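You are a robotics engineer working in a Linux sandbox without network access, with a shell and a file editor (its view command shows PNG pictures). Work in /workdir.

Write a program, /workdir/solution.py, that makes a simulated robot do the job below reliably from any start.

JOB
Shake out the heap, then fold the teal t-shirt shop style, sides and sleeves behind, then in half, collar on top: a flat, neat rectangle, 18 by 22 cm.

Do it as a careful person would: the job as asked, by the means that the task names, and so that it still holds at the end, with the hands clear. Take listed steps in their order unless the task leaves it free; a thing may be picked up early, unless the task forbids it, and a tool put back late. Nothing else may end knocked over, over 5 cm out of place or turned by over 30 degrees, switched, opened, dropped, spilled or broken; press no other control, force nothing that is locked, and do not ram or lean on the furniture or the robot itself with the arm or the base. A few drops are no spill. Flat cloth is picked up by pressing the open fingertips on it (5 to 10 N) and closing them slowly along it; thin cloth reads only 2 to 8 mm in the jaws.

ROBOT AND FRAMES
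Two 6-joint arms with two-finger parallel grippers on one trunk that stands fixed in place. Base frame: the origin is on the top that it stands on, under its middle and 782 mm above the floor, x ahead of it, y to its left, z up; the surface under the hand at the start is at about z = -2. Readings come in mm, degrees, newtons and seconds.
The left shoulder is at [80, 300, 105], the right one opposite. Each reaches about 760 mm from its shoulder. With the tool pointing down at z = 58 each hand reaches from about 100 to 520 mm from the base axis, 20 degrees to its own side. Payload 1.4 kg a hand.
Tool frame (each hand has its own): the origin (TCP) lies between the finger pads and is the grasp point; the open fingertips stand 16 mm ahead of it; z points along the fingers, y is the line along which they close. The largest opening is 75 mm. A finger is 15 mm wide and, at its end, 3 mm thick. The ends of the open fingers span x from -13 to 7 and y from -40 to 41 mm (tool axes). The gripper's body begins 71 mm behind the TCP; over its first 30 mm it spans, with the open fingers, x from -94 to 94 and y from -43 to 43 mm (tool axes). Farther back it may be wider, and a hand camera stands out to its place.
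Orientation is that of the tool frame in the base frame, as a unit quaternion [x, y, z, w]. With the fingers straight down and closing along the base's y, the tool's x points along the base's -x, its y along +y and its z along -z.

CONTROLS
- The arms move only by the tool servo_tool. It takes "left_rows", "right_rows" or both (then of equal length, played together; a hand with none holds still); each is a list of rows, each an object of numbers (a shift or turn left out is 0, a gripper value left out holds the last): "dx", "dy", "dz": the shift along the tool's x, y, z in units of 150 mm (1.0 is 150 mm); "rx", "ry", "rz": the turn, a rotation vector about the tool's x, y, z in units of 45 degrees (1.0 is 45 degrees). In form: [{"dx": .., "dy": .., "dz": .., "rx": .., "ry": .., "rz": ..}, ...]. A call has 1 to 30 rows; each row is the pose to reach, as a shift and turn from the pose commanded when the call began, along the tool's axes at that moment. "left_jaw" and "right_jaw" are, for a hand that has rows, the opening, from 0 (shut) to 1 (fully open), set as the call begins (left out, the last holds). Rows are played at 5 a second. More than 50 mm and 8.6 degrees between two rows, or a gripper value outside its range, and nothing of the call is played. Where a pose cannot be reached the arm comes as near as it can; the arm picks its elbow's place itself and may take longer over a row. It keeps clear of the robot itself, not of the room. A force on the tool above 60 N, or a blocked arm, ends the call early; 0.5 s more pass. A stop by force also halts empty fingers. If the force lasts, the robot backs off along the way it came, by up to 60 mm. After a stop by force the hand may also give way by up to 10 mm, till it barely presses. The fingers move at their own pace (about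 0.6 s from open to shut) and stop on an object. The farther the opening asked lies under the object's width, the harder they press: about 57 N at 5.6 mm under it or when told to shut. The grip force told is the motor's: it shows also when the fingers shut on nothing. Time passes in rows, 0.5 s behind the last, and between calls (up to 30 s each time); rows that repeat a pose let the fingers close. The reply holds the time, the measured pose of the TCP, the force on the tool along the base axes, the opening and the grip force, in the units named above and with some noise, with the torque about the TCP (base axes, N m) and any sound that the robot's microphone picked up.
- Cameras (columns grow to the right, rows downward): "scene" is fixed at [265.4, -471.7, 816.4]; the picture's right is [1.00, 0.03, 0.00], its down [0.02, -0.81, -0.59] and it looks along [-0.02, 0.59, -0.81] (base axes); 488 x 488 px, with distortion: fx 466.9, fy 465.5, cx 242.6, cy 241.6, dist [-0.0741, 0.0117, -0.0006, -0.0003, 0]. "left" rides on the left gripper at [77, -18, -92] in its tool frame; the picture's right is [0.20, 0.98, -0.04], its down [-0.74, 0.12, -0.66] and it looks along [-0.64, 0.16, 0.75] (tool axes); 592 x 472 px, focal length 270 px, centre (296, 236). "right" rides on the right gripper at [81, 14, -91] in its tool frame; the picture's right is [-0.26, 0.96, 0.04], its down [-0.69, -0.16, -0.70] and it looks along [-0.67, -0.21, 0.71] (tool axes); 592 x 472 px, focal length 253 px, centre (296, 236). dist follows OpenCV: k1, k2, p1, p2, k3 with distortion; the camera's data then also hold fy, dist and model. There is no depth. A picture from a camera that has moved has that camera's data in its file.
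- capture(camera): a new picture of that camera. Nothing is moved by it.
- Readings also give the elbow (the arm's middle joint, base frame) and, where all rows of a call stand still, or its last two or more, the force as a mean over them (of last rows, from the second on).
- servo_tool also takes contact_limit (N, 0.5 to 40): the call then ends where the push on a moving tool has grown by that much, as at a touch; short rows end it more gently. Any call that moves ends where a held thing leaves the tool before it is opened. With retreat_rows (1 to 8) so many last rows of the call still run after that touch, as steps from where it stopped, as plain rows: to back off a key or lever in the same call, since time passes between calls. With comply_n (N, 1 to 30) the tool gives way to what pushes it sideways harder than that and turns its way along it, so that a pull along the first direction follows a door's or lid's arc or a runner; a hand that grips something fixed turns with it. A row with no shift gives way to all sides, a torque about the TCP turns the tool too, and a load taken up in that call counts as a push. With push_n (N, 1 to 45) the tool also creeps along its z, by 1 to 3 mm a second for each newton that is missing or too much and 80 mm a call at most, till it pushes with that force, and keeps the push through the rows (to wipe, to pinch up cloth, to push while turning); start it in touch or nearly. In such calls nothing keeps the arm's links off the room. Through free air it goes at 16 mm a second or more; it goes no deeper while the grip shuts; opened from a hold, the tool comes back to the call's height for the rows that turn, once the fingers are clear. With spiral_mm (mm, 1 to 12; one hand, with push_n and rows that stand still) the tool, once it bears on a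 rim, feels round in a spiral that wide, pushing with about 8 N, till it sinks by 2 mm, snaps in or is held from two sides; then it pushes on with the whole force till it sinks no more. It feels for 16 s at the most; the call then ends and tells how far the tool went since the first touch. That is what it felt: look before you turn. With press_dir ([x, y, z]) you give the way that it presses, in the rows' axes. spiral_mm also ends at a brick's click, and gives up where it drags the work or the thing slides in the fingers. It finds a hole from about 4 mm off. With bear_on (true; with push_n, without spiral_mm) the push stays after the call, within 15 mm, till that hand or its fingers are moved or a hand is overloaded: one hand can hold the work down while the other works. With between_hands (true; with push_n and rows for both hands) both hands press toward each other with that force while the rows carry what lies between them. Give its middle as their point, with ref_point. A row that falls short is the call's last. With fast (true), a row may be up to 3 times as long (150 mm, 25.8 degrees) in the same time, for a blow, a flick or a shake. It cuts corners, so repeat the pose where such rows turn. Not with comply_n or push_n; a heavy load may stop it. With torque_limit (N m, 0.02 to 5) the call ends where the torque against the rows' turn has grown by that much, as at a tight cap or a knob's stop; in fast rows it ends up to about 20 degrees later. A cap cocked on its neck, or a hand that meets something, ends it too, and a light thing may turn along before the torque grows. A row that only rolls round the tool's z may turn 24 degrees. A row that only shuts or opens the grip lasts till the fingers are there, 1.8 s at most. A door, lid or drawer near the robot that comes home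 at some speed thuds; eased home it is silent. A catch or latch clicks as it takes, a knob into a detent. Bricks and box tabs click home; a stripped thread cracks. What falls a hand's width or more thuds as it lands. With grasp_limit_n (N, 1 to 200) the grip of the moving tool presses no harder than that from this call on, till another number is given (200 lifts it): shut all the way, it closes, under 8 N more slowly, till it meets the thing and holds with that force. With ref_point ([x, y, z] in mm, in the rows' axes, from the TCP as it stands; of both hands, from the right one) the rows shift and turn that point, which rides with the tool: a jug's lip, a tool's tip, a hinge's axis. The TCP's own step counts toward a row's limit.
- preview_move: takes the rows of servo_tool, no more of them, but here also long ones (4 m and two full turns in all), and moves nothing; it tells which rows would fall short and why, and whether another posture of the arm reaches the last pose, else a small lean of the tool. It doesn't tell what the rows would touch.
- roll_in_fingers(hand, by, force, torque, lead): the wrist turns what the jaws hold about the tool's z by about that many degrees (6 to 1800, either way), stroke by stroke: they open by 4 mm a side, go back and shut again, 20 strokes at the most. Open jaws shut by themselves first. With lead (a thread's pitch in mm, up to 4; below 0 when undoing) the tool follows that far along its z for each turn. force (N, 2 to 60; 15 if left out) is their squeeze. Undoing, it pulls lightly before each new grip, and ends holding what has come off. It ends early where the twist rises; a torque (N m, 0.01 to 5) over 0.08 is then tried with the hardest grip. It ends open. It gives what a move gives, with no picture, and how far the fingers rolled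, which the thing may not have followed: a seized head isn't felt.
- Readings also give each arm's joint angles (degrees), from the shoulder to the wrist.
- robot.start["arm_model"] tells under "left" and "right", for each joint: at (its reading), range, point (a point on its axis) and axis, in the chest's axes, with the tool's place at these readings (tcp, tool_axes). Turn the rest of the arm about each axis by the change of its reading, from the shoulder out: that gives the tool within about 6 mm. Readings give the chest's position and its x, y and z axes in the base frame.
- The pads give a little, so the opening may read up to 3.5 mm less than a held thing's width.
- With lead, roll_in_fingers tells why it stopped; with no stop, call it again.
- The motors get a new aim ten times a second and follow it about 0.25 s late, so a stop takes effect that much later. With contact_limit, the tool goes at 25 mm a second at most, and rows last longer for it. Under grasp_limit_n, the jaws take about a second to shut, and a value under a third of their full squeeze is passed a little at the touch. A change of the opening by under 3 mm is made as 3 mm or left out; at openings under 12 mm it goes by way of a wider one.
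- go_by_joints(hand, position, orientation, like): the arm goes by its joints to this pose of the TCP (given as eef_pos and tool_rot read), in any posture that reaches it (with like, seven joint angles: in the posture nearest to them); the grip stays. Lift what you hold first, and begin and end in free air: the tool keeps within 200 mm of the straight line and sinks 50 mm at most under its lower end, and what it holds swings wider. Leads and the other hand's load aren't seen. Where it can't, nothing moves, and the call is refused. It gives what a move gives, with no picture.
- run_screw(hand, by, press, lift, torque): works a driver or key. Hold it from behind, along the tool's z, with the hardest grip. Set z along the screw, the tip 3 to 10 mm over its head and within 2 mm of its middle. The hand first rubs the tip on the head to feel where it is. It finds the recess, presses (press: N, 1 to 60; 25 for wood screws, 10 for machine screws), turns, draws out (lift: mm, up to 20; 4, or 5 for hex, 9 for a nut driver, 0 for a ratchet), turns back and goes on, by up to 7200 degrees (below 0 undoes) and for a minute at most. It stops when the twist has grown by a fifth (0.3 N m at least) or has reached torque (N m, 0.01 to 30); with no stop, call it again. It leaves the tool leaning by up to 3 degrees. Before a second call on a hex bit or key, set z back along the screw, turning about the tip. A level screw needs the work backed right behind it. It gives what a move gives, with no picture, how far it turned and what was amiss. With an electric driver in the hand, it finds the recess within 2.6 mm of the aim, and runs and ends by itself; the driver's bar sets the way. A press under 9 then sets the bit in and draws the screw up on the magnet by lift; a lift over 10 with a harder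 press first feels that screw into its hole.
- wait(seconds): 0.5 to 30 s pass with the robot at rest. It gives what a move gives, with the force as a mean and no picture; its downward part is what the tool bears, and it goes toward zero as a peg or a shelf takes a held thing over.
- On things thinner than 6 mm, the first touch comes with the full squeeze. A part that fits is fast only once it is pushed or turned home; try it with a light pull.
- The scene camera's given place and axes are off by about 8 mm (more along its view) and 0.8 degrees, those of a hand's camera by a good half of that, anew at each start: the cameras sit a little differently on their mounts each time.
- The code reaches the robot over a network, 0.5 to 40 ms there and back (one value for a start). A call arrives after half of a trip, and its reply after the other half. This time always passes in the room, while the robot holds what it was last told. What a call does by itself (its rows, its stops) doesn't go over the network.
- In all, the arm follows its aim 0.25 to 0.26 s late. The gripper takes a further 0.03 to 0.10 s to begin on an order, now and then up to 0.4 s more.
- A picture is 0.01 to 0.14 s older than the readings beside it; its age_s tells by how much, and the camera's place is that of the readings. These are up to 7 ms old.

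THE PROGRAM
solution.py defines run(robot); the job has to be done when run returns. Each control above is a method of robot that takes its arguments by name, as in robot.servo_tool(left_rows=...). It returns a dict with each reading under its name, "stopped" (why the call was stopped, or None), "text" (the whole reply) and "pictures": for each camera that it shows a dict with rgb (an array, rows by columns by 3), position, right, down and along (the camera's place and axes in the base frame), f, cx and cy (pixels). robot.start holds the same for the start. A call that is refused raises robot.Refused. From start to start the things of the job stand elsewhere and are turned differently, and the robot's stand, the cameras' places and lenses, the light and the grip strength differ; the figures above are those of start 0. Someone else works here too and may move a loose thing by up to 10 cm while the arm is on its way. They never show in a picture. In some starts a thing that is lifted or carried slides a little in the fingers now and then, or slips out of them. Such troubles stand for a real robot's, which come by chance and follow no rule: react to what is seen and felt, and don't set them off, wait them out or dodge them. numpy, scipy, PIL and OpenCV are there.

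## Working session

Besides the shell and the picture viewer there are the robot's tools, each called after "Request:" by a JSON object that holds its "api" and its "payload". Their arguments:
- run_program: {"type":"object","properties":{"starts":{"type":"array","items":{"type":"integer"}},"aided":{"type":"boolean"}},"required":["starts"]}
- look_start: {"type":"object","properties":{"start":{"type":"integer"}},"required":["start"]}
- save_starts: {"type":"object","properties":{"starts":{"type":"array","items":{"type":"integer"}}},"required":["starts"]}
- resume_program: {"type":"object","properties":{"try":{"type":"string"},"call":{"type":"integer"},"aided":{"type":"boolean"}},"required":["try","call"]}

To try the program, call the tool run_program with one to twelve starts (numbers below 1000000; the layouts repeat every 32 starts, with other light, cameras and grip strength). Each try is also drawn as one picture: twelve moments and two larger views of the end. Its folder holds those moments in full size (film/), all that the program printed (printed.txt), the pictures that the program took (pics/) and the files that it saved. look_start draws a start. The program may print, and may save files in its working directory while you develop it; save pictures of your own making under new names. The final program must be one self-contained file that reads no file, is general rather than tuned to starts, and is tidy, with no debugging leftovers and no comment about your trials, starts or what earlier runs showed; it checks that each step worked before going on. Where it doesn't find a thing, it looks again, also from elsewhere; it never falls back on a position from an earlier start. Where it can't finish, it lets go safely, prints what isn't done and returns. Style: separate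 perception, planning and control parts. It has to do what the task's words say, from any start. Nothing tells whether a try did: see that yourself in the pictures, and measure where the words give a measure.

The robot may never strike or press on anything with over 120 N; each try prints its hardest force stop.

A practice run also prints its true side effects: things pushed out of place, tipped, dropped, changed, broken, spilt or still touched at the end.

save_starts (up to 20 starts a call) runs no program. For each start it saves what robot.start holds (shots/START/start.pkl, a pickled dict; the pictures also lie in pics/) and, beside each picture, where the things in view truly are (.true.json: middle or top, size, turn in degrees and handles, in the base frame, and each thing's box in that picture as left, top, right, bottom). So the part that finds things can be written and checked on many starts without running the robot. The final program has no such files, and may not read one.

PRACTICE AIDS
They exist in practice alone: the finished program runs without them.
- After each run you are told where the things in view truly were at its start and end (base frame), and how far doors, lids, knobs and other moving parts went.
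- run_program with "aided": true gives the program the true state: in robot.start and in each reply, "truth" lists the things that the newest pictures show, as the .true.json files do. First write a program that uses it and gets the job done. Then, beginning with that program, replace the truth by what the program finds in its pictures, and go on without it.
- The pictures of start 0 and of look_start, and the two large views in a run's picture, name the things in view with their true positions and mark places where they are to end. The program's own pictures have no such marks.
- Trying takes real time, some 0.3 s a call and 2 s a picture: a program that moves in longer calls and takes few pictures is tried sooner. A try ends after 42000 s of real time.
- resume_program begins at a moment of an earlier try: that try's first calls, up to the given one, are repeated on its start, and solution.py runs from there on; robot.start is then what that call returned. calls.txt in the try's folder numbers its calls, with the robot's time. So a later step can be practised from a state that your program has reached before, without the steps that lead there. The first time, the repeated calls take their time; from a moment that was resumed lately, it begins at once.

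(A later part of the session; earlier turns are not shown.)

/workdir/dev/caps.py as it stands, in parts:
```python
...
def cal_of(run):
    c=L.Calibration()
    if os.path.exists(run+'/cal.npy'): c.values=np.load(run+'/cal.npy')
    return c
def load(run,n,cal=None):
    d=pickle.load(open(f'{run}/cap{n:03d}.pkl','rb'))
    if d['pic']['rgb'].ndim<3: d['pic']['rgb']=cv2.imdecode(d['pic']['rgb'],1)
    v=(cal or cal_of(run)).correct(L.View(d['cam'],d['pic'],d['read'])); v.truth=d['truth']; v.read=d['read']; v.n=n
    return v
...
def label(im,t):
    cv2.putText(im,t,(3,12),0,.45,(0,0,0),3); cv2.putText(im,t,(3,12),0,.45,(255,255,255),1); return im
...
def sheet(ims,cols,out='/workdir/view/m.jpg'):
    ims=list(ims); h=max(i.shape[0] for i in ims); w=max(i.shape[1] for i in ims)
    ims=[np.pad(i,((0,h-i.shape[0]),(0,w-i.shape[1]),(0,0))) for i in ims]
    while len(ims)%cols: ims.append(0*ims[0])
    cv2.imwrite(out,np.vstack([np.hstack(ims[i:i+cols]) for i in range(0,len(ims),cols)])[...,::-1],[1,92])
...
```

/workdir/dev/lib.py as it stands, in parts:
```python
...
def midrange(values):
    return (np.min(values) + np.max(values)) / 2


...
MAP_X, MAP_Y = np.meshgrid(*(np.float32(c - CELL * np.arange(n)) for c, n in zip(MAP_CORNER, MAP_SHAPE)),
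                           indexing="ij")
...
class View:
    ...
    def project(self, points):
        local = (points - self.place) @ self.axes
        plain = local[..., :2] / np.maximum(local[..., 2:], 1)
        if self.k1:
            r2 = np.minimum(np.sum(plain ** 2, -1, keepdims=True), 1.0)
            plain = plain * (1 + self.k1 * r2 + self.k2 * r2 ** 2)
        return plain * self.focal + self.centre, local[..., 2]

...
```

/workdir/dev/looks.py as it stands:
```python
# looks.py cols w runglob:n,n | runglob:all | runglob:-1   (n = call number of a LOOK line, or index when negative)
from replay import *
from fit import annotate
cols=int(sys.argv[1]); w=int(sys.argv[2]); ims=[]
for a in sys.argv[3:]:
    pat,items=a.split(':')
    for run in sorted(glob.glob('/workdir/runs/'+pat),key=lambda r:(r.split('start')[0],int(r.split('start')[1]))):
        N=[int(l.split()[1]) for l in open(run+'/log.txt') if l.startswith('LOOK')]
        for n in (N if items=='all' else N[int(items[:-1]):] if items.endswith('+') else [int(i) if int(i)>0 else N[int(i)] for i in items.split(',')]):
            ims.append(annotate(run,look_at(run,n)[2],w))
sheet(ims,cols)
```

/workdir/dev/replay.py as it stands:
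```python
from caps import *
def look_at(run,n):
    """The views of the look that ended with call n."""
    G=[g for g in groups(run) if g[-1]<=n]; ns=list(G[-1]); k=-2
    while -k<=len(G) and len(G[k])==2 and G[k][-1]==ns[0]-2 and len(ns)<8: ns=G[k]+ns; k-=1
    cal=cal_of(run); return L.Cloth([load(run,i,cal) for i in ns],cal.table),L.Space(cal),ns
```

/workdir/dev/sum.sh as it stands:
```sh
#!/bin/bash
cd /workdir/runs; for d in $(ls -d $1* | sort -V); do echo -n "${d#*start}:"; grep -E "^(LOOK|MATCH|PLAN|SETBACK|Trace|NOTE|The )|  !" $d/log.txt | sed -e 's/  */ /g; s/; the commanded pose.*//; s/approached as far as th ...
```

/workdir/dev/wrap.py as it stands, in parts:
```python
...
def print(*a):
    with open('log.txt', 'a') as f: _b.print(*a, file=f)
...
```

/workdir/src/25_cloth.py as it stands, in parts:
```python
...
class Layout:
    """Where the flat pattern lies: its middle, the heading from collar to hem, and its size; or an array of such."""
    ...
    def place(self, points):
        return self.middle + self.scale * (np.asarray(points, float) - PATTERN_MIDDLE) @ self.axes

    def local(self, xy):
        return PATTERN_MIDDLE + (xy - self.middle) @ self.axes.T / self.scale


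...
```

View /workdir/view/m.jpg

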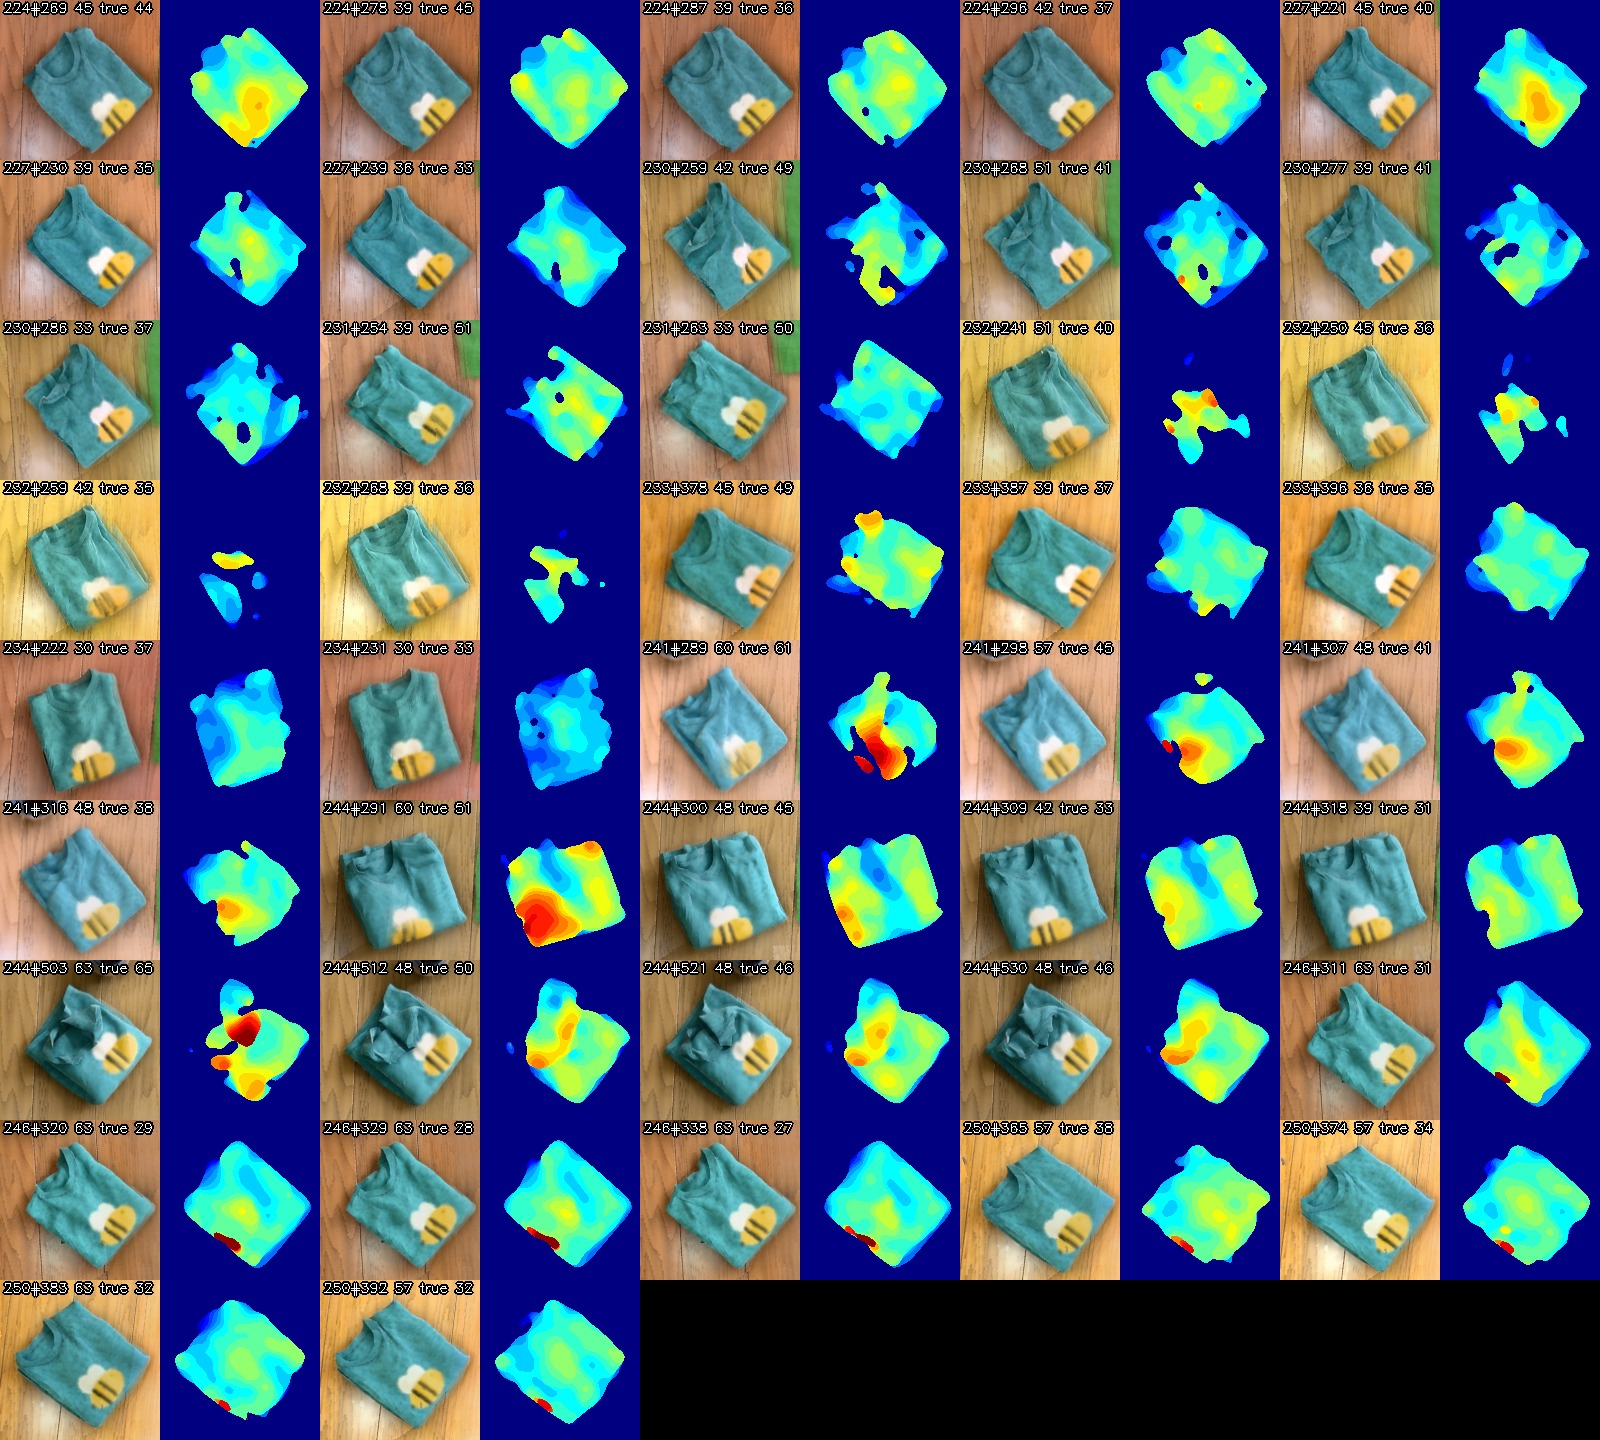

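```bash
cd /workdir && H=260 python3 dev/zoom.py 4 380 '044_start244:460,477,495,503' '044_start244:250,268,283,291' '044_start230:218,236,251,259' && grep -n "PLAN HALVE\|MATCH" runs/044_start244/log.txt && cat > dev/t.py <<'EOF'
from replay import *
run='/workdir/runs/044_start246'
N=[int(l.split()[1]) for l in open(run+'/log.txt') if l.startswith('LOOK')]
for n in N:
    C,S,_=look_at(run,n); m=C.standing
    print(n, (L.MAP_X[m].mean().round(),L.MAP_Y[m].mean().round(),m.sum()*4) if m.any() else None, C.middle.round())
EOF
python3 dev/t.py; V=1 dev/sum.sh 044 | grep ^246
```

```text
180:MATCH 232 a0.94 c0.93 f14 D(323,10,18)  k0.992
195:MATCH 250 a0.65 c0.89 f14 D(326,3,19) + k0.969 [79.4 85.8 81.2 82.9 86.7]
210:MATCH 268 a0.53 c0.97 f12 D(336,-16,19) +- k1.012 [84.  89.5 86.6 89.2 92.4] [83.8 88.6 89.6 91.8 92. ]
211:PLAN HALVE l(128,-6 f-124 l30) r(194,-152 f-18 l0) [440.5 104.8  18.    0. ] [480.9 -56.5  18.    0. ]
328:MATCH 414 a0.97 c0.97 f4 D(335,13,13)  k0.988
339:MATCH 428 a0.98 c0.97 f4 D(314,18,18)  k0.995
354:MATCH 446 a0.70 c0.94 f9 D(328,19,16) - k0.976 [82.  85.9 84.9 85.7 83. ]
365:MATCH 460 a0.70 c0.94 f8 D(362,-47,34) - k0.980 [84.9 85.9 82.5 82.7 81.4]
379:MATCH 477 a0.48 c0.93 f22 D(360,-36,35) -+ k0.989 [85.5 86.3 77.1 70.3 63. ] [82.5 87.4 84.3 80.8 82.3]
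380:PLAN HALVE l(165,-85 f-93 l38) r(235,-181 f13 l0) [430.8  90.1  18.    0. ] [499.3 -14.2  18.    0. ]
27 (np.float32(637.0), np.float32(154.0), np.int64(6204)) [308. 289.]
50 (np.float32(640.0), np.float32(154.0), np.int64(5688)) [273.  57.]
68 (np.float32(636.0), np.float32(150.0), np.int64(6680)) [289.   9.]
91 (np.float32(635.0), np.float32(152.0), np.int64(6896)) [273.  12.]
115 (np.float32(634.0), np.float32(151.0), np.int64(6928)) [358.  19.]
138 (np.float32(635.0), np.float32(151.0), np.int64(6892)) [349.   7.]
148 (np.float32(634.0), np.float32(152.0), np.int64(6924)) [349.   7.]
158 (np.float32(635.0), np.float32(152.0), np.int64(6812)) [349.   8.]
181 (np.float32(648.0), np.float32(189.0), np.int64(6744)) [377.  14.]
207 (np.float32(647.0), np.float32(189.0), np.int64(6952)) [336.  58.]
232 (np.float32(647.0), np.float32(189.0), np.int64(7088)) [327.  81.]
253 (np.float32(646.0), np.float32(189.0), np.int64(7032)) [310. 112.]
270 (np.float32(646.0), np.float32(189.0), np.int64(6912)) [323.  90.]
285 (np.float32(647.0), np.float32(189.0), np.int64(7104)) [353.  32.]
303 (np.float32(647.0), np.float32(189.0), np.int64(6664)) [428. 126.]
311 (np.float32(646.0), np.float32(188.0), np.int64(7024)) [431. 131.]
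320 (np.float32(647.0), np.float32(188.0), np.int64(7056)) [432. 131.]
329 (np.float32(647.0), np.float32(189.0), np.int64(6940)) [432. 132.]
338 (np.float32(647.0), np.float32(189.0), np.int64(6904)) [432. 132.]
344 (np.float32(647.0), np.float32(189.0), np.int64(6944)) [432. 133.]
368 (np.float32(649.0), np.float32(192.0), np.int64(6488)) [269. 122.]
386 (np.float32(646.0), np.float32(189.0), np.int64(7020)) [267.  41.]
414 (np.float32(646.0), np.float32(189.0), np.int64(7064)) [306. -61.]
439 (np.float32(647.0), np.float32(189.0), np.int64(6984)) [339.   6.]
246: #27[.21] heap #50[.33] end #68[.45] corn<(390,0,-155) #91[.62] corn<(380,30,-155) #115[f51 U(329,45,1)] side>(350,50,25) #138[.53] corn<(380,50,-155) |the way is not clear carry_out/pinch/press/move/follow| #148[.54] corn<(380,50,-155) |the way is not clear carry_out/pinch/press/move/follow| #158[.53] corn<(380,40,-155) #181[f116s0 D(349,48,138)] side<(350,60,25) #207[f92s8 D(358,70,27)] shou<(330,70,30) #232[f8s10 D(320,81,37)][f8D(320,81,37)] SIDE- #253[f9D(329,82,37)] SIDE+ #270[f10D(321,89,37)] SLIDE #285[f9D(352,30,50)] HALVE #303 BRUSHr #311 |NOTE packet 178x222 0.94 h63/31| PAT5r #320 |NOTE packet 182x220 0.94 h63/29| PAT5r #329 |NOTE packet 181x221 0.95 h63/28| PAT5r #338 |NOTE packet 183x220 0.94 h63/27| #344[.22] heap #368[.27] end #386[.35] ends<(410,70,-140) #414[.35] corn<(380,40,-155) #439 |Traceback (most recent call last):| t620.0 w5524
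```

View /workdir/view/m.jpg

```text
The path /workdir/view/m.jpg does not exist. Please provide a valid path.
```

```bash
cd /workdir && sed -n '/^LOOK 138/,/^LOOK 181/p' runs/044_start246/log.txt | cut -c1-220; H=260 python3 dev/zoom.py 4 380 '044_start244:460,477,495,503' '044_start230:218,236,251,259' '044_start246:138,158,181,207'
```

```text
LOOK 138 a0.53 c0.53 f87 n(403,30,-174) 
PLAN corn<(380,50,-155) l(198,119 f-52 l10) r(211,-128 f38 l10)
  #139 t200.2 w2245 l[188 108 87] F[0 -2 1] w44.1 r[209 -125 86] F[0 1 0] w44.1 | [485 155 -6][555 30 -6][287 0 35][184 111 -1][199 -83 -6] 0.52 38
Setback: the way is not clear
SETBACK the way is not clear carry_out/pinch/press/move/follow
  #142 t201.0 w2247 l[188 108 87] F[1 -2 -0] w44.1 r[209 -126 86] F[0 -0 0] w44.1 | [485 155 -6][555 30 -6][287 0 35][184 111 -1][199 -83 -6] 0.52 38
  #143 t203.6 w2249 l[271 126 357] F[-2 -0 -2] w44.1 r[274 -125 355] F[0 -0 -1] w44.1 | [485 155 -6][555 30 -6][287 0 35][184 111 -1][199 -83 -6] 0.52 38
  #146 t204.7 w2251 l[430 216 334] F[-2 -0 -2] w0.0 r[432 -214 330] F[-2 1 -3] w0.0 | [485 155 -6][555 30 -6][287 0 35][184 111 -1][199 -83 -6] 0.52 38
LOOK 148 a0.54 c0.53 f85 n(403,29,-174) 
PLAN corn<(380,50,-155) l(195,119 f-61 l10) r(212,-129 f40 l10)
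  #149 t208.2 w2255 l[185 107 88] F[1 -2 0] w44.1 r[210 -126 85] F[1 1 1] w44.5 | [485 155 -6][555 30 -6][287 0 35][184 111 -1][199 -83 -6] 0.52 38
Setback: the way is not clear
SETBACK the way is not clear carry_out/pinch/press/move/follow
  #152 t209.0 w2257 l[185 107 88] F[-0 -0 0] w44.1 r[210 -126 85] F[1 2 0] w44.5 | [485 155 -6][555 30 -6][287 0 35][184 111 -1][199 -83 -6] 0.52 38
  #153 t211.7 w2259 l[272 125 355] F[-1 -1 -3] w44.1 r[272 -125 356] F[1 0 0] w44.5 | [485 155 -6][555 30 -6][287 0 35][184 111 -1][199 -83 -6] 0.52 38
  #156 t213.3 w2261 l[430 214 331] F[-2 -0 -2] w0.0 r[431 -214 330] F[-2 -0 -2] w0.0 | [485 155 -6][555 30 -6][287 0 35][184 111 -1][199 -83 -6] 0.52 38
LOOK 158 a0.53 c0.53 f87 n(403,30,-174) 
PLAN corn<(380,40,-155) l(466,152 f73 l10) r(194,119 f91 l38)
  #159 t217.5 w2266 l[464 147 90] F[0 1 1] w44.1 r[193 117 86] F[0 1 0] w44.5 | [485 155 -6][555 30 -6][287 0 35][184 111 -1][199 -83 -6] 0.52 38
  #162 t219.1 w2278 l[464 146 15] F[-2 2 1] w44.1 r[196 124 19] F[0 -1 7] w44.5 | [485 155 -7][555 30 -6][287 1 35][183 117 -3][199 -83 -6] 0.52 37
  #163 t219.8 w2287 l[464 147 12] F[-0 0 6] w44.1 r[196 127 19] F[0 -1 9] w44.5 | [485 154 -7][555 30 -6][287 1 35][184 120 -2][199 -83 -6] 0.52 37
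  #164 t220.6 w2295 l[464 147 11] F[-1 1 10] w44.1 r[197 128 18] F[-2 -4 10] w44.5 | [485 154 -7][555 30 -6][287 1 35][185 121 -2][199 -83 -6] 0.53 36
  #165 t221.3 w2304 l[464 147 10] F[-2 2 11] w43.7 r[198 130 18] F[-2 -3 11] w44.5 | [485 154 -7][555 30 -6][287 1 34][186 124 -2][199 -84 -6] 0.53 35
  #166 t223.0 w2331 l[469 144 11] F[3 0 14] w3.0 r[202 134 19] F[1 -3 9] w3.0 | [472 158 -7][555 30 -6][285 4 32][206 126 0][198 -85 -6] 0.52 32
  #167 t223.9 w2345 l[464 146 26] F[2 -0 -0] w3.0 r[195 119 25] F[1 1 -1] w3.0 | [467 160 5][555 30 -6][286 3 32][197 110 4][198 -86 -6] 0.51 34
  #168 t230.4 w2432 l[314 160 426] F[2 -1 2] w3.0 r[289 -108 412] F[-1 1 -3] w3.0 | [330 157 405][386 141 159][309 -4 -7][294 -107 400][303 -129 164] 0.15 425
  #169 t233.6 w2476 l[293 161 514] F[-0 -2 1] w3.0 r[304 -122 498] F[-1 1 -3] w3.0 | [309 154 489][397 111 282][345 42 70][309 -120 488][325 -113 255] 0.15 502
  #170 t234.5 w2489 l[293 166 514] F[1 -1 1] w3.0 r[303 -128 497] F[-0 0 -4] w3.0 | [309 159 489][399 109 289][350 43 75][309 -125 488][323 -111 257] 0.15 502
  #171 t239.1 w2546 l[293 157 512] F[0 0 -2] w3.0 r[304 -121 497] F[-0 1 -1] w3.0 | [309 151 487][413 101 287][481 40 99][310 -118 487][365 -115 254] 0.28 501
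  #172 t241.7 w2578 l[517 268 479] F[1 -1 2] w3.0 r[643 6 453] F[-6 0 -2] w3.0 | [538 261 454][653 236 257][648 179 40][656 13 447][700 34 223] 0.18 465
  #173 t243.2 w2595 l[517 268 478] F[1 -1 1] w3.0 r[644 6 452] F[-4 -1 -3] w3.0 | [538 261 454][637 228 252][621 171 36][656 13 447][668 18 220] 0.14 465
  #174 t247.9 w2681 l[138 67 28] F[1 -1 1] w2.7 r[266 -151 20] F[0 2 0] w2.7 | [146 85 7][370 76 4][575 156 3][272 -161 13][495 -87 -6] 0.69 37
  #175 t248.8 w2696 l[137 67 28] F[1 -0 0] w37.6 r[264 -153 21] F[2 2 2] w37.6 | [142 89 11][372 77 2][575 156 3][267 -172 6][495 -87 -6] 0.70 38
  #176 t252.9 w2724 l[272 125 356] F[0 -0 1] w37.6 r[273 -124 354] F[1 0 0] w37.6 | [168 108 18][372 77 2][574 156 4][264 -184 1][495 -87 -6] 0.71 37
  #179 t254.1 w2726 l[429 212 331] F[-2 0 -4] w0.0 r[431 -215 330] F[0 -1 -1] w0.0 | [168 108 18][372 77 2][574 156 4][264 -184 1][495 -87 -6] 0.71 37
LOOK 181 a0.74 c0.76 f116s0 D(349,48,138) 
```

View /workdir/view/m.jpg

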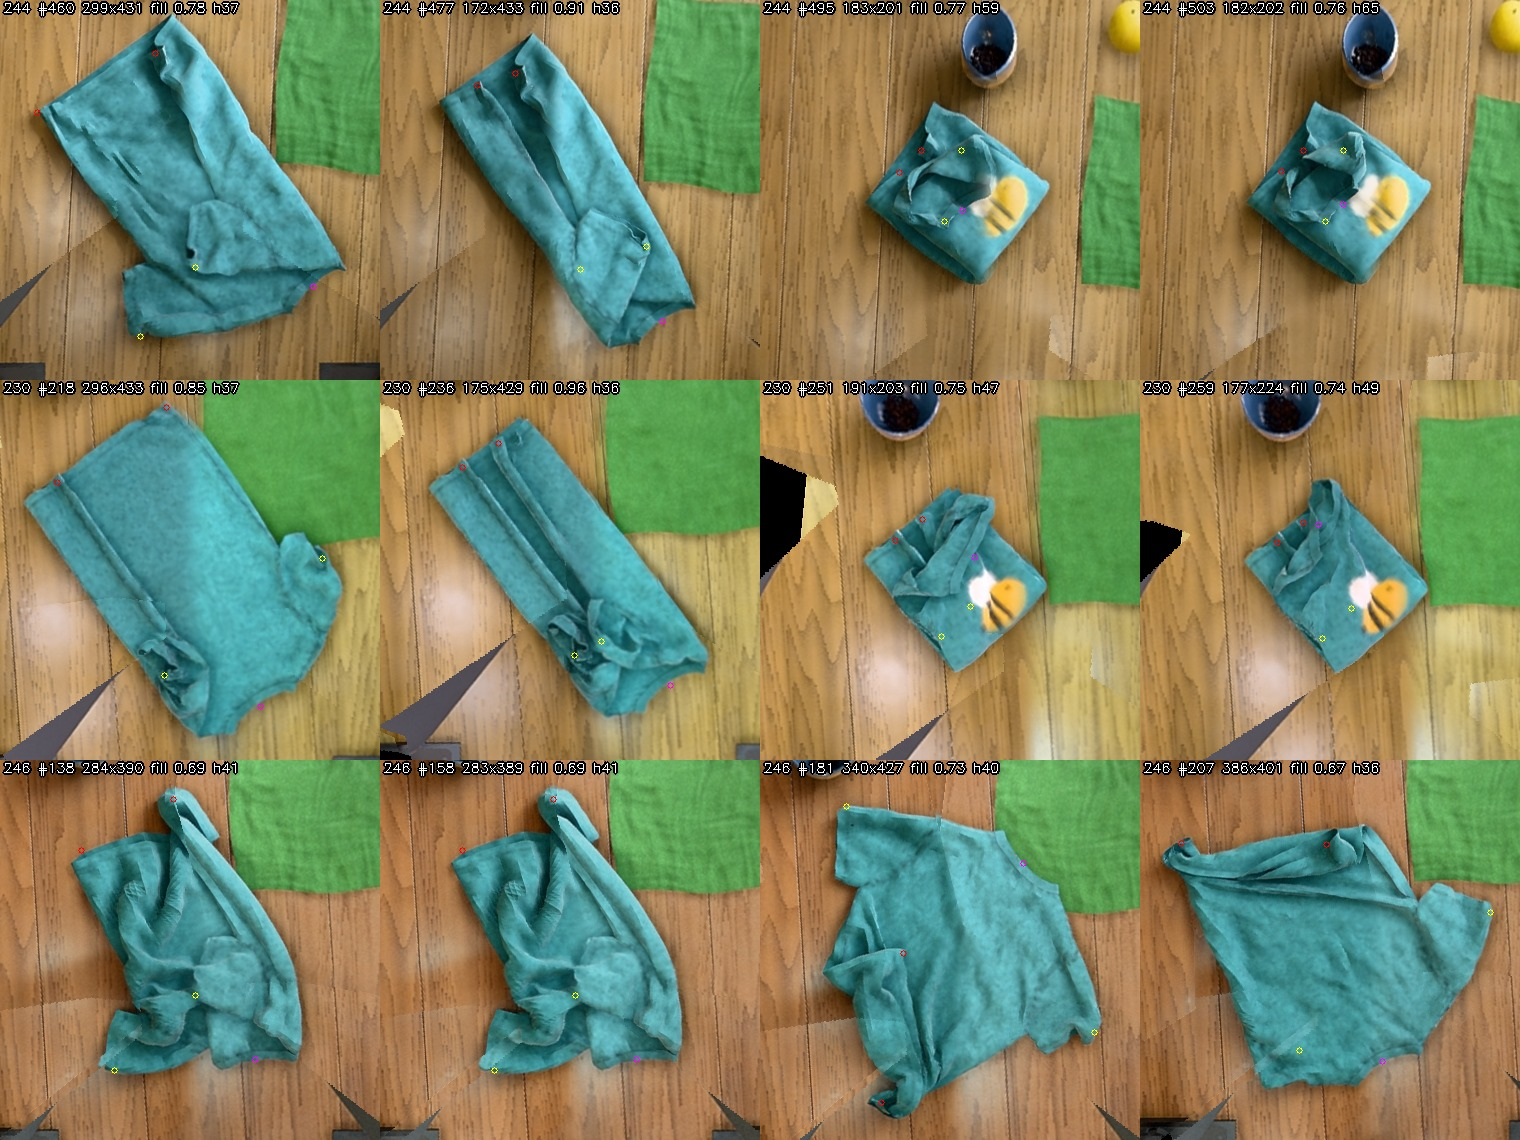

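```bash
cd /workdir && cat > dev/t.py <<'EOF'
from replay import *
run='/workdir/runs/044_start246'; cal=cal_of(run); ims=[]
for n in (157,160,161,177):
    v=load(run,n,cal); im=v.rgb.copy()
    for c,col in (((637,151),(255,0,0)),((650,189),(255,255,0))):
        for z,r in ((51,50),(0,30)):
            a=np.linspace(0,2*np.pi,30); p,d=v.project(np.c_[c[0]+r*np.cos(a),c[1]+r*np.sin(a),0*a+z+cal.table])
            for q in p[d>1]: cv2.circle(im,(int(q[0]),int(q[1])),1,col,-1)
    ims.append(label(im,str(n)))
sheet(ims,2)
EOF
python3 dev/t.py; ls runs/044_start246/film; sed -n 1,5p runs/044_start246/printed.txt | cut -c1-200; grep -l "bowl" shots/22/*.true.json shots/22/pics/*.true.json 2>/dev/null | head -1 | xargs cat | head -60
```

```text
00_0s.png
01_19s.png
02_49s.png
03_83s.png
04_110s.png
05_139s.png
06_191s.png
07_243s.png
08_310s.png
09_418s.png
10_517s.png
11_620s.png
ne 1888, in _
    if _STATE.get('t', 0) > T_LIMIT[0] and not _STATE.get('stroke'): old(self); print('LOOK', _STATE['n']); raise SystemError('time')
                                                                                                            ^^^^^^^^^^^^^^^^^^^^^^^^^
SystemError: time
```

View /workdir/view/m.jpg

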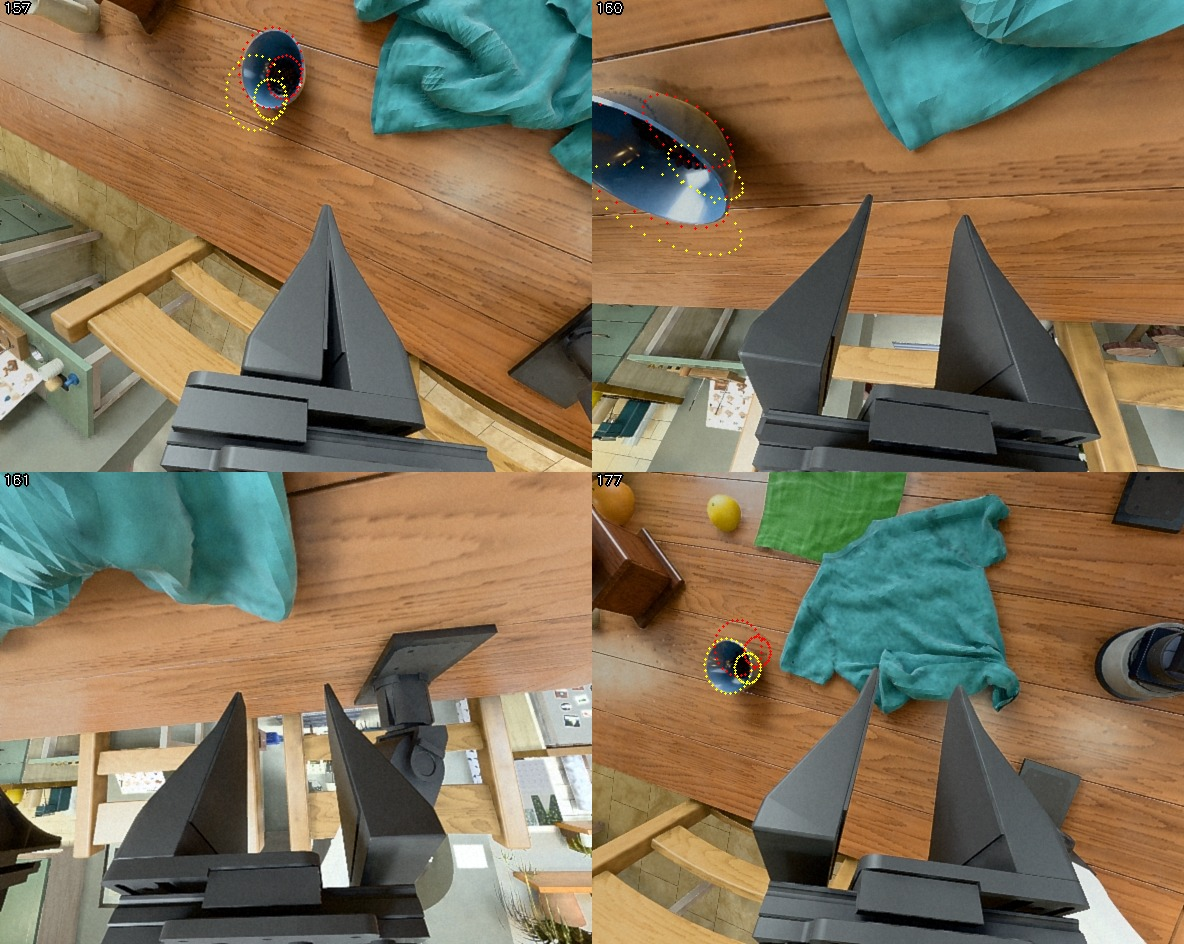

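```bash
cd /workdir && cat > dev/bowl.py <<'EOF'
from replay import *
from multiprocessing import Pool
cv2.setNumThreads(1)
def f(run):
    try:
        N=[int(l.split()[1]) for l in open(run+'/log.txt') if l.startswith('LOOK')]; P=[]
        for n in (N[0],N[-1]):
            C,S,_=look_at(run,n); m=C.standing
            P.append(np.array([L.MAP_X[m].mean(),L.MAP_Y[m].mean()],float) if m.any() else np.full(2,np.nan))
        return run[-13:].split('/')[-1],int(run.split('start')[1])%32,P[0].round(),(P[1]-P[0]).round()
    except Exception as e: return run,str(e)[:30]
if __name__=='__main__':
    R=sum((sorted(glob.glob('/workdir/runs/%s_*'%a)) for a in sys.argv[1:]),[])
    with Pool(2) as p: O=p.map(f,R)
    print(len(O)); B={}
    for o in O:
        if len(o)==4:
            B[o[1]]=o[2]
            if not np.hypot(*o[3])<7: print(*o)
    print(sorted((int(v[0]),int(v[1]),k) for k,v in B.items() if v[0]==v[0]))
EOF
timeout 550 python3 dev/bowl.py 035 036 037 038 039 040 041 042 043 044
```

```text
54
035_start131 3 [nan nan] [nan nan]
035_start141 13 [nan nan] [nan nan]
035_start145 17 [643. 131.] [10. 11.]
041_start145 17 [643. 135.] [ 7. -3.]
042_start170 10 [669. 116.] [15. -1.]
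042_start182 22 [636. 152.] [7. 1.]
043_start211 19 [nan nan] [nan nan]
043_start215 23 [nan nan] [nan nan]
043_start221 29 [664. 169.] [ 15. -10.]
044_start227 3 [nan nan] [nan nan]
044_start246 22 [637. 154.] [10. 36.]
[(637, 154, 22), (642, 130, 17), (656, 189, 6), (664, 169, 29), (671, 112, 10), (677, 36, 21), (682, 71, 9), (687, -2, 20), (687, 90, 30), (707, 45, 12), (717, 195, 11), (719, 193, 4), (719, 270, 7), (720, 51, 5), (726, 133, 0), (727, 117, 27), (736, 48, 8), (743, 92, 24), (743, 181, 31), (744, 242, 16), (751, 2, 26), (751, 113, 18), (751, 118, 1), (758, 176, 25), (763, 128, 14), (766, 93, 15), (770, 193, 2), (771, 143, 28)]
```

```bash
cd /workdir && cat dev/necks.py dev/caps.py && ls runs | cut -c1-3 | sort | uniq -c | tail -16 | tr '\n' ' '; cat dev/simplan.py | head -70
```

```text
from replay import *
import re
np.set_printoptions(precision=0,suppress=True,linewidth=200)
for run in sorted(glob.glob('/workdir/runs/%s_*'%sys.argv[1])):
    ls=[l for l in open(run+'/log.txt') if l.startswith(('MATCH','PLAN','LOOK','SETB','NOTE'))]
    for i,l in enumerate(ls):
        if l.startswith('NOTE packet'):
            a=[x for x in ls[:i] if x.startswith('MATCH')][-1]; m=re.search(r',(-?\d+)\) ([-+]*)',a)
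            C,S,_=look_at(run,int(a.split()[1])); M=L.Match(C,np.radians(float(m.group(1))),(1,-1)); t0=C.views[0].truth
            loc=lambda p:np.r_[M.layout.local(np.array(p[:2])),p[2]-S.table]
            out=[]
            for x in (ls[i-5],ls[i-3],ls[i-1]):
                D=look_at(run,int(x.split()[1]))[0]; t=D.views[0].truth; out.append(loc(t['neck']))
            v=M.layout.local(D.outline)[:,1]
            print(run[-3:],'k%.2f'%M.layout.scale,'neck',loc(t0['neck']),'->',*out,'hem',*[loc(p) for p in t['own_corners'][:2]],'v %.0f..%.0f'%(v.min(),v.max()),'top %.0f'%(t['top_z']-S.table))
import sys,pickle,glob,os,re; sys.path.insert(0,'/workdir/dev')
import numpy as np, cv2
import lib as L
np.set_printoptions(precision=1,suppress=True,linewidth=200)
def cal_of(run):
    c=L.Calibration()
    if os.path.exists(run+'/cal.npy'): c.values=np.load(run+'/cal.npy')
    return c
def load(run,n,cal=None):
    d=pickle.load(open(f'{run}/cap{n:03d}.pkl','rb'))
    if d['pic']['rgb'].ndim<3: d['pic']['rgb']=cv2.imdecode(d['pic']['rgb'],1)
    v=(cal or cal_of(run)).correct(L.View(d['cam'],d['pic'],d['read'])); v.truth=d['truth']; v.read=d['read']; v.n=n
    return v
def numbers(run): return sorted(int(f[-7:-4]) for f in glob.glob(run+'/cap*.pkl'))
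def groups(run):
    g=[]
    for n in numbers(run):
        if g and g[-1][-1]==n-1: g[-1].append(n)
        else: g.append([n])
    return g
def merged(views,z):
    acc=0;w=0
    for v in views:
        rgb,seen=v.on_plane(z)
        d=np.hypot(L.MAP_X-v.place[0],L.MAP_Y-v.place[1])
        k=seen*(1e-3 if v.camera=='scene' else 1)/(100+d)**4*1e9
        acc=acc+rgb*k[...,None]; w=w+k
    return (acc/np.maximum(w,1e-12)[...,None]).astype(np.uint8)
def px(xy,s=1): return tuple(int(round(a)) for a in (L.xy_to_cell(xy)+.5)*s-.5)
def draw_truth(im,t,s=1):
    if not t: return
    for p,c in zip(t['own_corners']+[t['neck']],[(255,0,0),(255,0,0),(255,255,0),(255,255,0),(255,0,255)]): cv2.circle(im,px(p,s),3,c,1)
def label(im,t):
    cv2.putText(im,t,(3,12),0,.45,(0,0,0),3); cv2.putText(im,t,(3,12),0,.45,(255,255,255),1); return im
def crop(im,s=1,x=(660,60),y=(400,-340)):
    a=px([x[0],y[0]],s); b=px([x[1],y[1]],s); return np.ascontiguousarray(im[a[1]:b[1],a[0]:b[0]])
def sheet(ims,cols,out='/workdir/view/m.jpg'):
    ims=list(ims); h=max(i.shape[0] for i in ims); w=max(i.shape[1] for i in ims)
    ims=[np.pad(i,((0,h-i.shape[0]),(0,w-i.shape[1]),(0,0))) for i in ims]
    while len(ims)%cols: ims.append(0*ims[0])
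    cv2.imwrite(out,np.vstack([np.hstack(ims[i:i+cols]) for i in range(0,len(ims),cols)])[...,::-1],[1,92])
if __name__=='__main__':
    # caps.py cols scale run:groupindex[,groupindex] ...
    cols=int(sys.argv[1]); s=float(sys.argv[2]); ims=[]
    for a in sys.argv[3:]:
        pat,gs=a.split(':')
        for run in sorted(glob.glob('/workdir/runs/'+pat)):
            G=groups(run); cal=cal_of(run)
            for g in (range(4,len(G)) if gs=='all' else map(int,gs.split(','))):
                if g>=len(G): continue
                V=[load(run,n,cal) for n in G[g]]
                im=cv2.resize(merged(V,cal.table+4),None,fx=s,fy=s,interpolation=cv2.INTER_CUBIC if s>1 else cv2.INTER_AREA)
                draw_truth(im,V[0].truth,s); ims.append(label(crop(im,s),run.split('start')[-1]+' #%d'%G[g][0]))
    sheet(ims,cols)
if os.path.exists('/workdir/view/m.jpg') and os.path.basename(sys.argv[0]) in ('looks.py','zoom.py','grips.py','sleeves.py','t.py'): os.remove('/workdir/view/m.jpg')
      1 028       1 029      12 030      12 032       1 033       1 034      12 035       1 036       1 037       1 038       1 039       1 040       1 041      12 042      12 043      12 044 # the planners on an ideal shirt, for all layouts
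from feas import *
LAY=pickle.load(open('/workdir/dev/layouts.pkl','rb'))
def world(i,Y,folded,up=False):
    nap=L.paint(np.array(LAY[i]['green napkin']['corners'])[:,:2]); bowl=np.zeros_like(nap)
    for n,t in LAY[i].items():
        if 'bowl' in n: bowl=np.hypot(L.MAP_X-t['centre'][0],L.MAP_Y-t['centre'][1])<42
    M=ideal(Y,folded,nap|bowl); S.to_standing=L.distance_to(bowl); M.cloth.standing=bowl; M.cloth.print_area=2000*up; return M
f=lambda Y:'(%.0f,%.0f,%.0f)'%(*Y.middle,np.degrees(L.wrap(Y.hemward)))
def one(i):
    rng=np.random.default_rng(i+int(sys.argv[1])); up=bool(rng.integers(2)); Y=L.Layout((380,70),np.radians(rng.choice([200,200,20,110,290]))); out='%d %s%s'%(i,'U' if up else 'D',f(Y)); last=['corners']; t=time.time()
    noisy=lambda Y,s:L.Layout(Y.middle+rng.normal(0,s,2),Y.hemward+rng.normal(0,s/200))
    for k in range(7):
        P=L.Spreader(S,world(i,Y,(),up).cloth,last,[np.zeros(2)]*2)
        if not up and k and L.folding_cost(P.ground,(),P.match.layout)<4 and L.Folder(S,P.match).next_stroke(): break
        m=next(P.moves()); out+=' '+m.name[:4]
        if m.name not in('hem','shoulders','side'): return out+' FAIL'
        lay=m.lays[0]; hold=L.Hold(S,m.grips,P.cloth.middle); up^=bool(hold.flips(lay)); Y=noisy(lay.layout,10); last=last+[m.name]
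        out+=('>' if lay.sense>0 else '<')+('~' if hold.way_down(lay)[2] else '')+('U' if up else 'D')+f(lay.layout)
    else: return out+' FAIL'
    folded=(); laid=[]
    for k in range(12):
        M=world(i,Y,folded); M.sleeve_tip=lambda s:Y.place((s*(88 if s in laid else 145),310)); F=L.Folder(S,M); st=F.next_stroke()
        if not st: return out+' STUCK'+f(Y)
        out+=' '+st.name[:3]+{0:'',1:'+',-1:'-'}[st.side]
        if st.name=='halve':
            break
        if st.name=='sleeve': laid.append(st.side); out+=list(st.grips)[0][0]
        if st.name=='side': folded+=(st.side,); Y=noisy(L.Layout(Y.middle+10*st.side*Y.axes[0],Y.hemward),4)
        if st.name=='slide':
            p=st.paths['left']; Y=L.Layout(p[-1,:2]+L.rz(p[-1,3])[:2,:2]@(Y.middle-p[0,:2]),Y.hemward+p[-1,3]); out+=f(Y); Y=noisy(Y,5)
    return out+' %.0fs'%(time.time()-t)
if __name__=='__main__':
    with Pool(2) as p:
        for o in p.imap(one,[int(a) for a in sys.argv[2:]] or range(32)): print(o,flush=True)
```

```bash
cd /workdir && cat > dev/collars.py <<'EOF'
# collars.py NNN... : packet-aligned views after the half fold, with the neck's true setback; saved to dev/collars.pkl
from replay import *
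from multiprocessing import Pool
cv2.setNumThreads(1)
def f(a):
    run,n,h,after=a; C,S,_=look_at(run,n); t=C.views[0].truth
    if C.area>0.36*L.PATTERN_AREA: return None
    Y=L.Layout(C.middle,np.radians(h)); u,v=Y.local(C.outline).T; o=np.array([L.midrange(u),v.min()])
    U,V=np.meshgrid(np.arange(-110,110,1.0),np.arange(-20,240,1.0)); P=Y.place(o+np.dstack([U,V])); layers=[]
    for w in C.views:
        p,d=w.project(np.dstack([P,0*U+S.table+22])); layers.append(cv2.remap(np.dstack([w.rgb,w.free]),p.astype(np.float32),None,cv2.INTER_LINEAR))
    return dict(run=run,n=n,h=h,after=after,layers=layers,neck=Y.local(np.array(t['neck'][:2]))-o,z=t['neck'][2]-S.table,length=np.ptp(v),top=t['top_z']-S.table)
if __name__=='__main__':
    J=[]
    for run in sum((sorted(glob.glob('/workdir/runs/%s_*'%a)) for a in sys.argv[1:]),[]):
        h=plan=None
        for l in open(run+'/log.txt'):
            if l.startswith('MATCH'): h=float(re.search(r',(-?\d+)\) ',l).group(1))
            if l.startswith('PLAN'): prev,plan=plan,l.split()[1][:3]
            if l.startswith('LOOK') and plan in('HAL','BRU','PAT') and (not J or J[-1][0]!=run or J[-1][3]!=plan): J.append((run,int(l.split()[1]),h,plan))
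    with Pool(2) as p: R=[r for r in p.map(f,J) if r]
    pickle.dump(R,open('/workdir/dev/collars.pkl','wb')); print(len(R))
    R=sorted((r for r in R if r['after']=='HAL'),key=lambda r:r['neck'][1])
    sheet([label(np.ascontiguousarray(r['layers'][2][...,:3]),'%s#%d %.0f z%.0f'%(r['run'][-3:],r['n'],r['neck'][1],r['z'])) for r in R],8)
EOF
timeout 550 python3 dev/collars.py 035 042 043 044
```

```text
147
```

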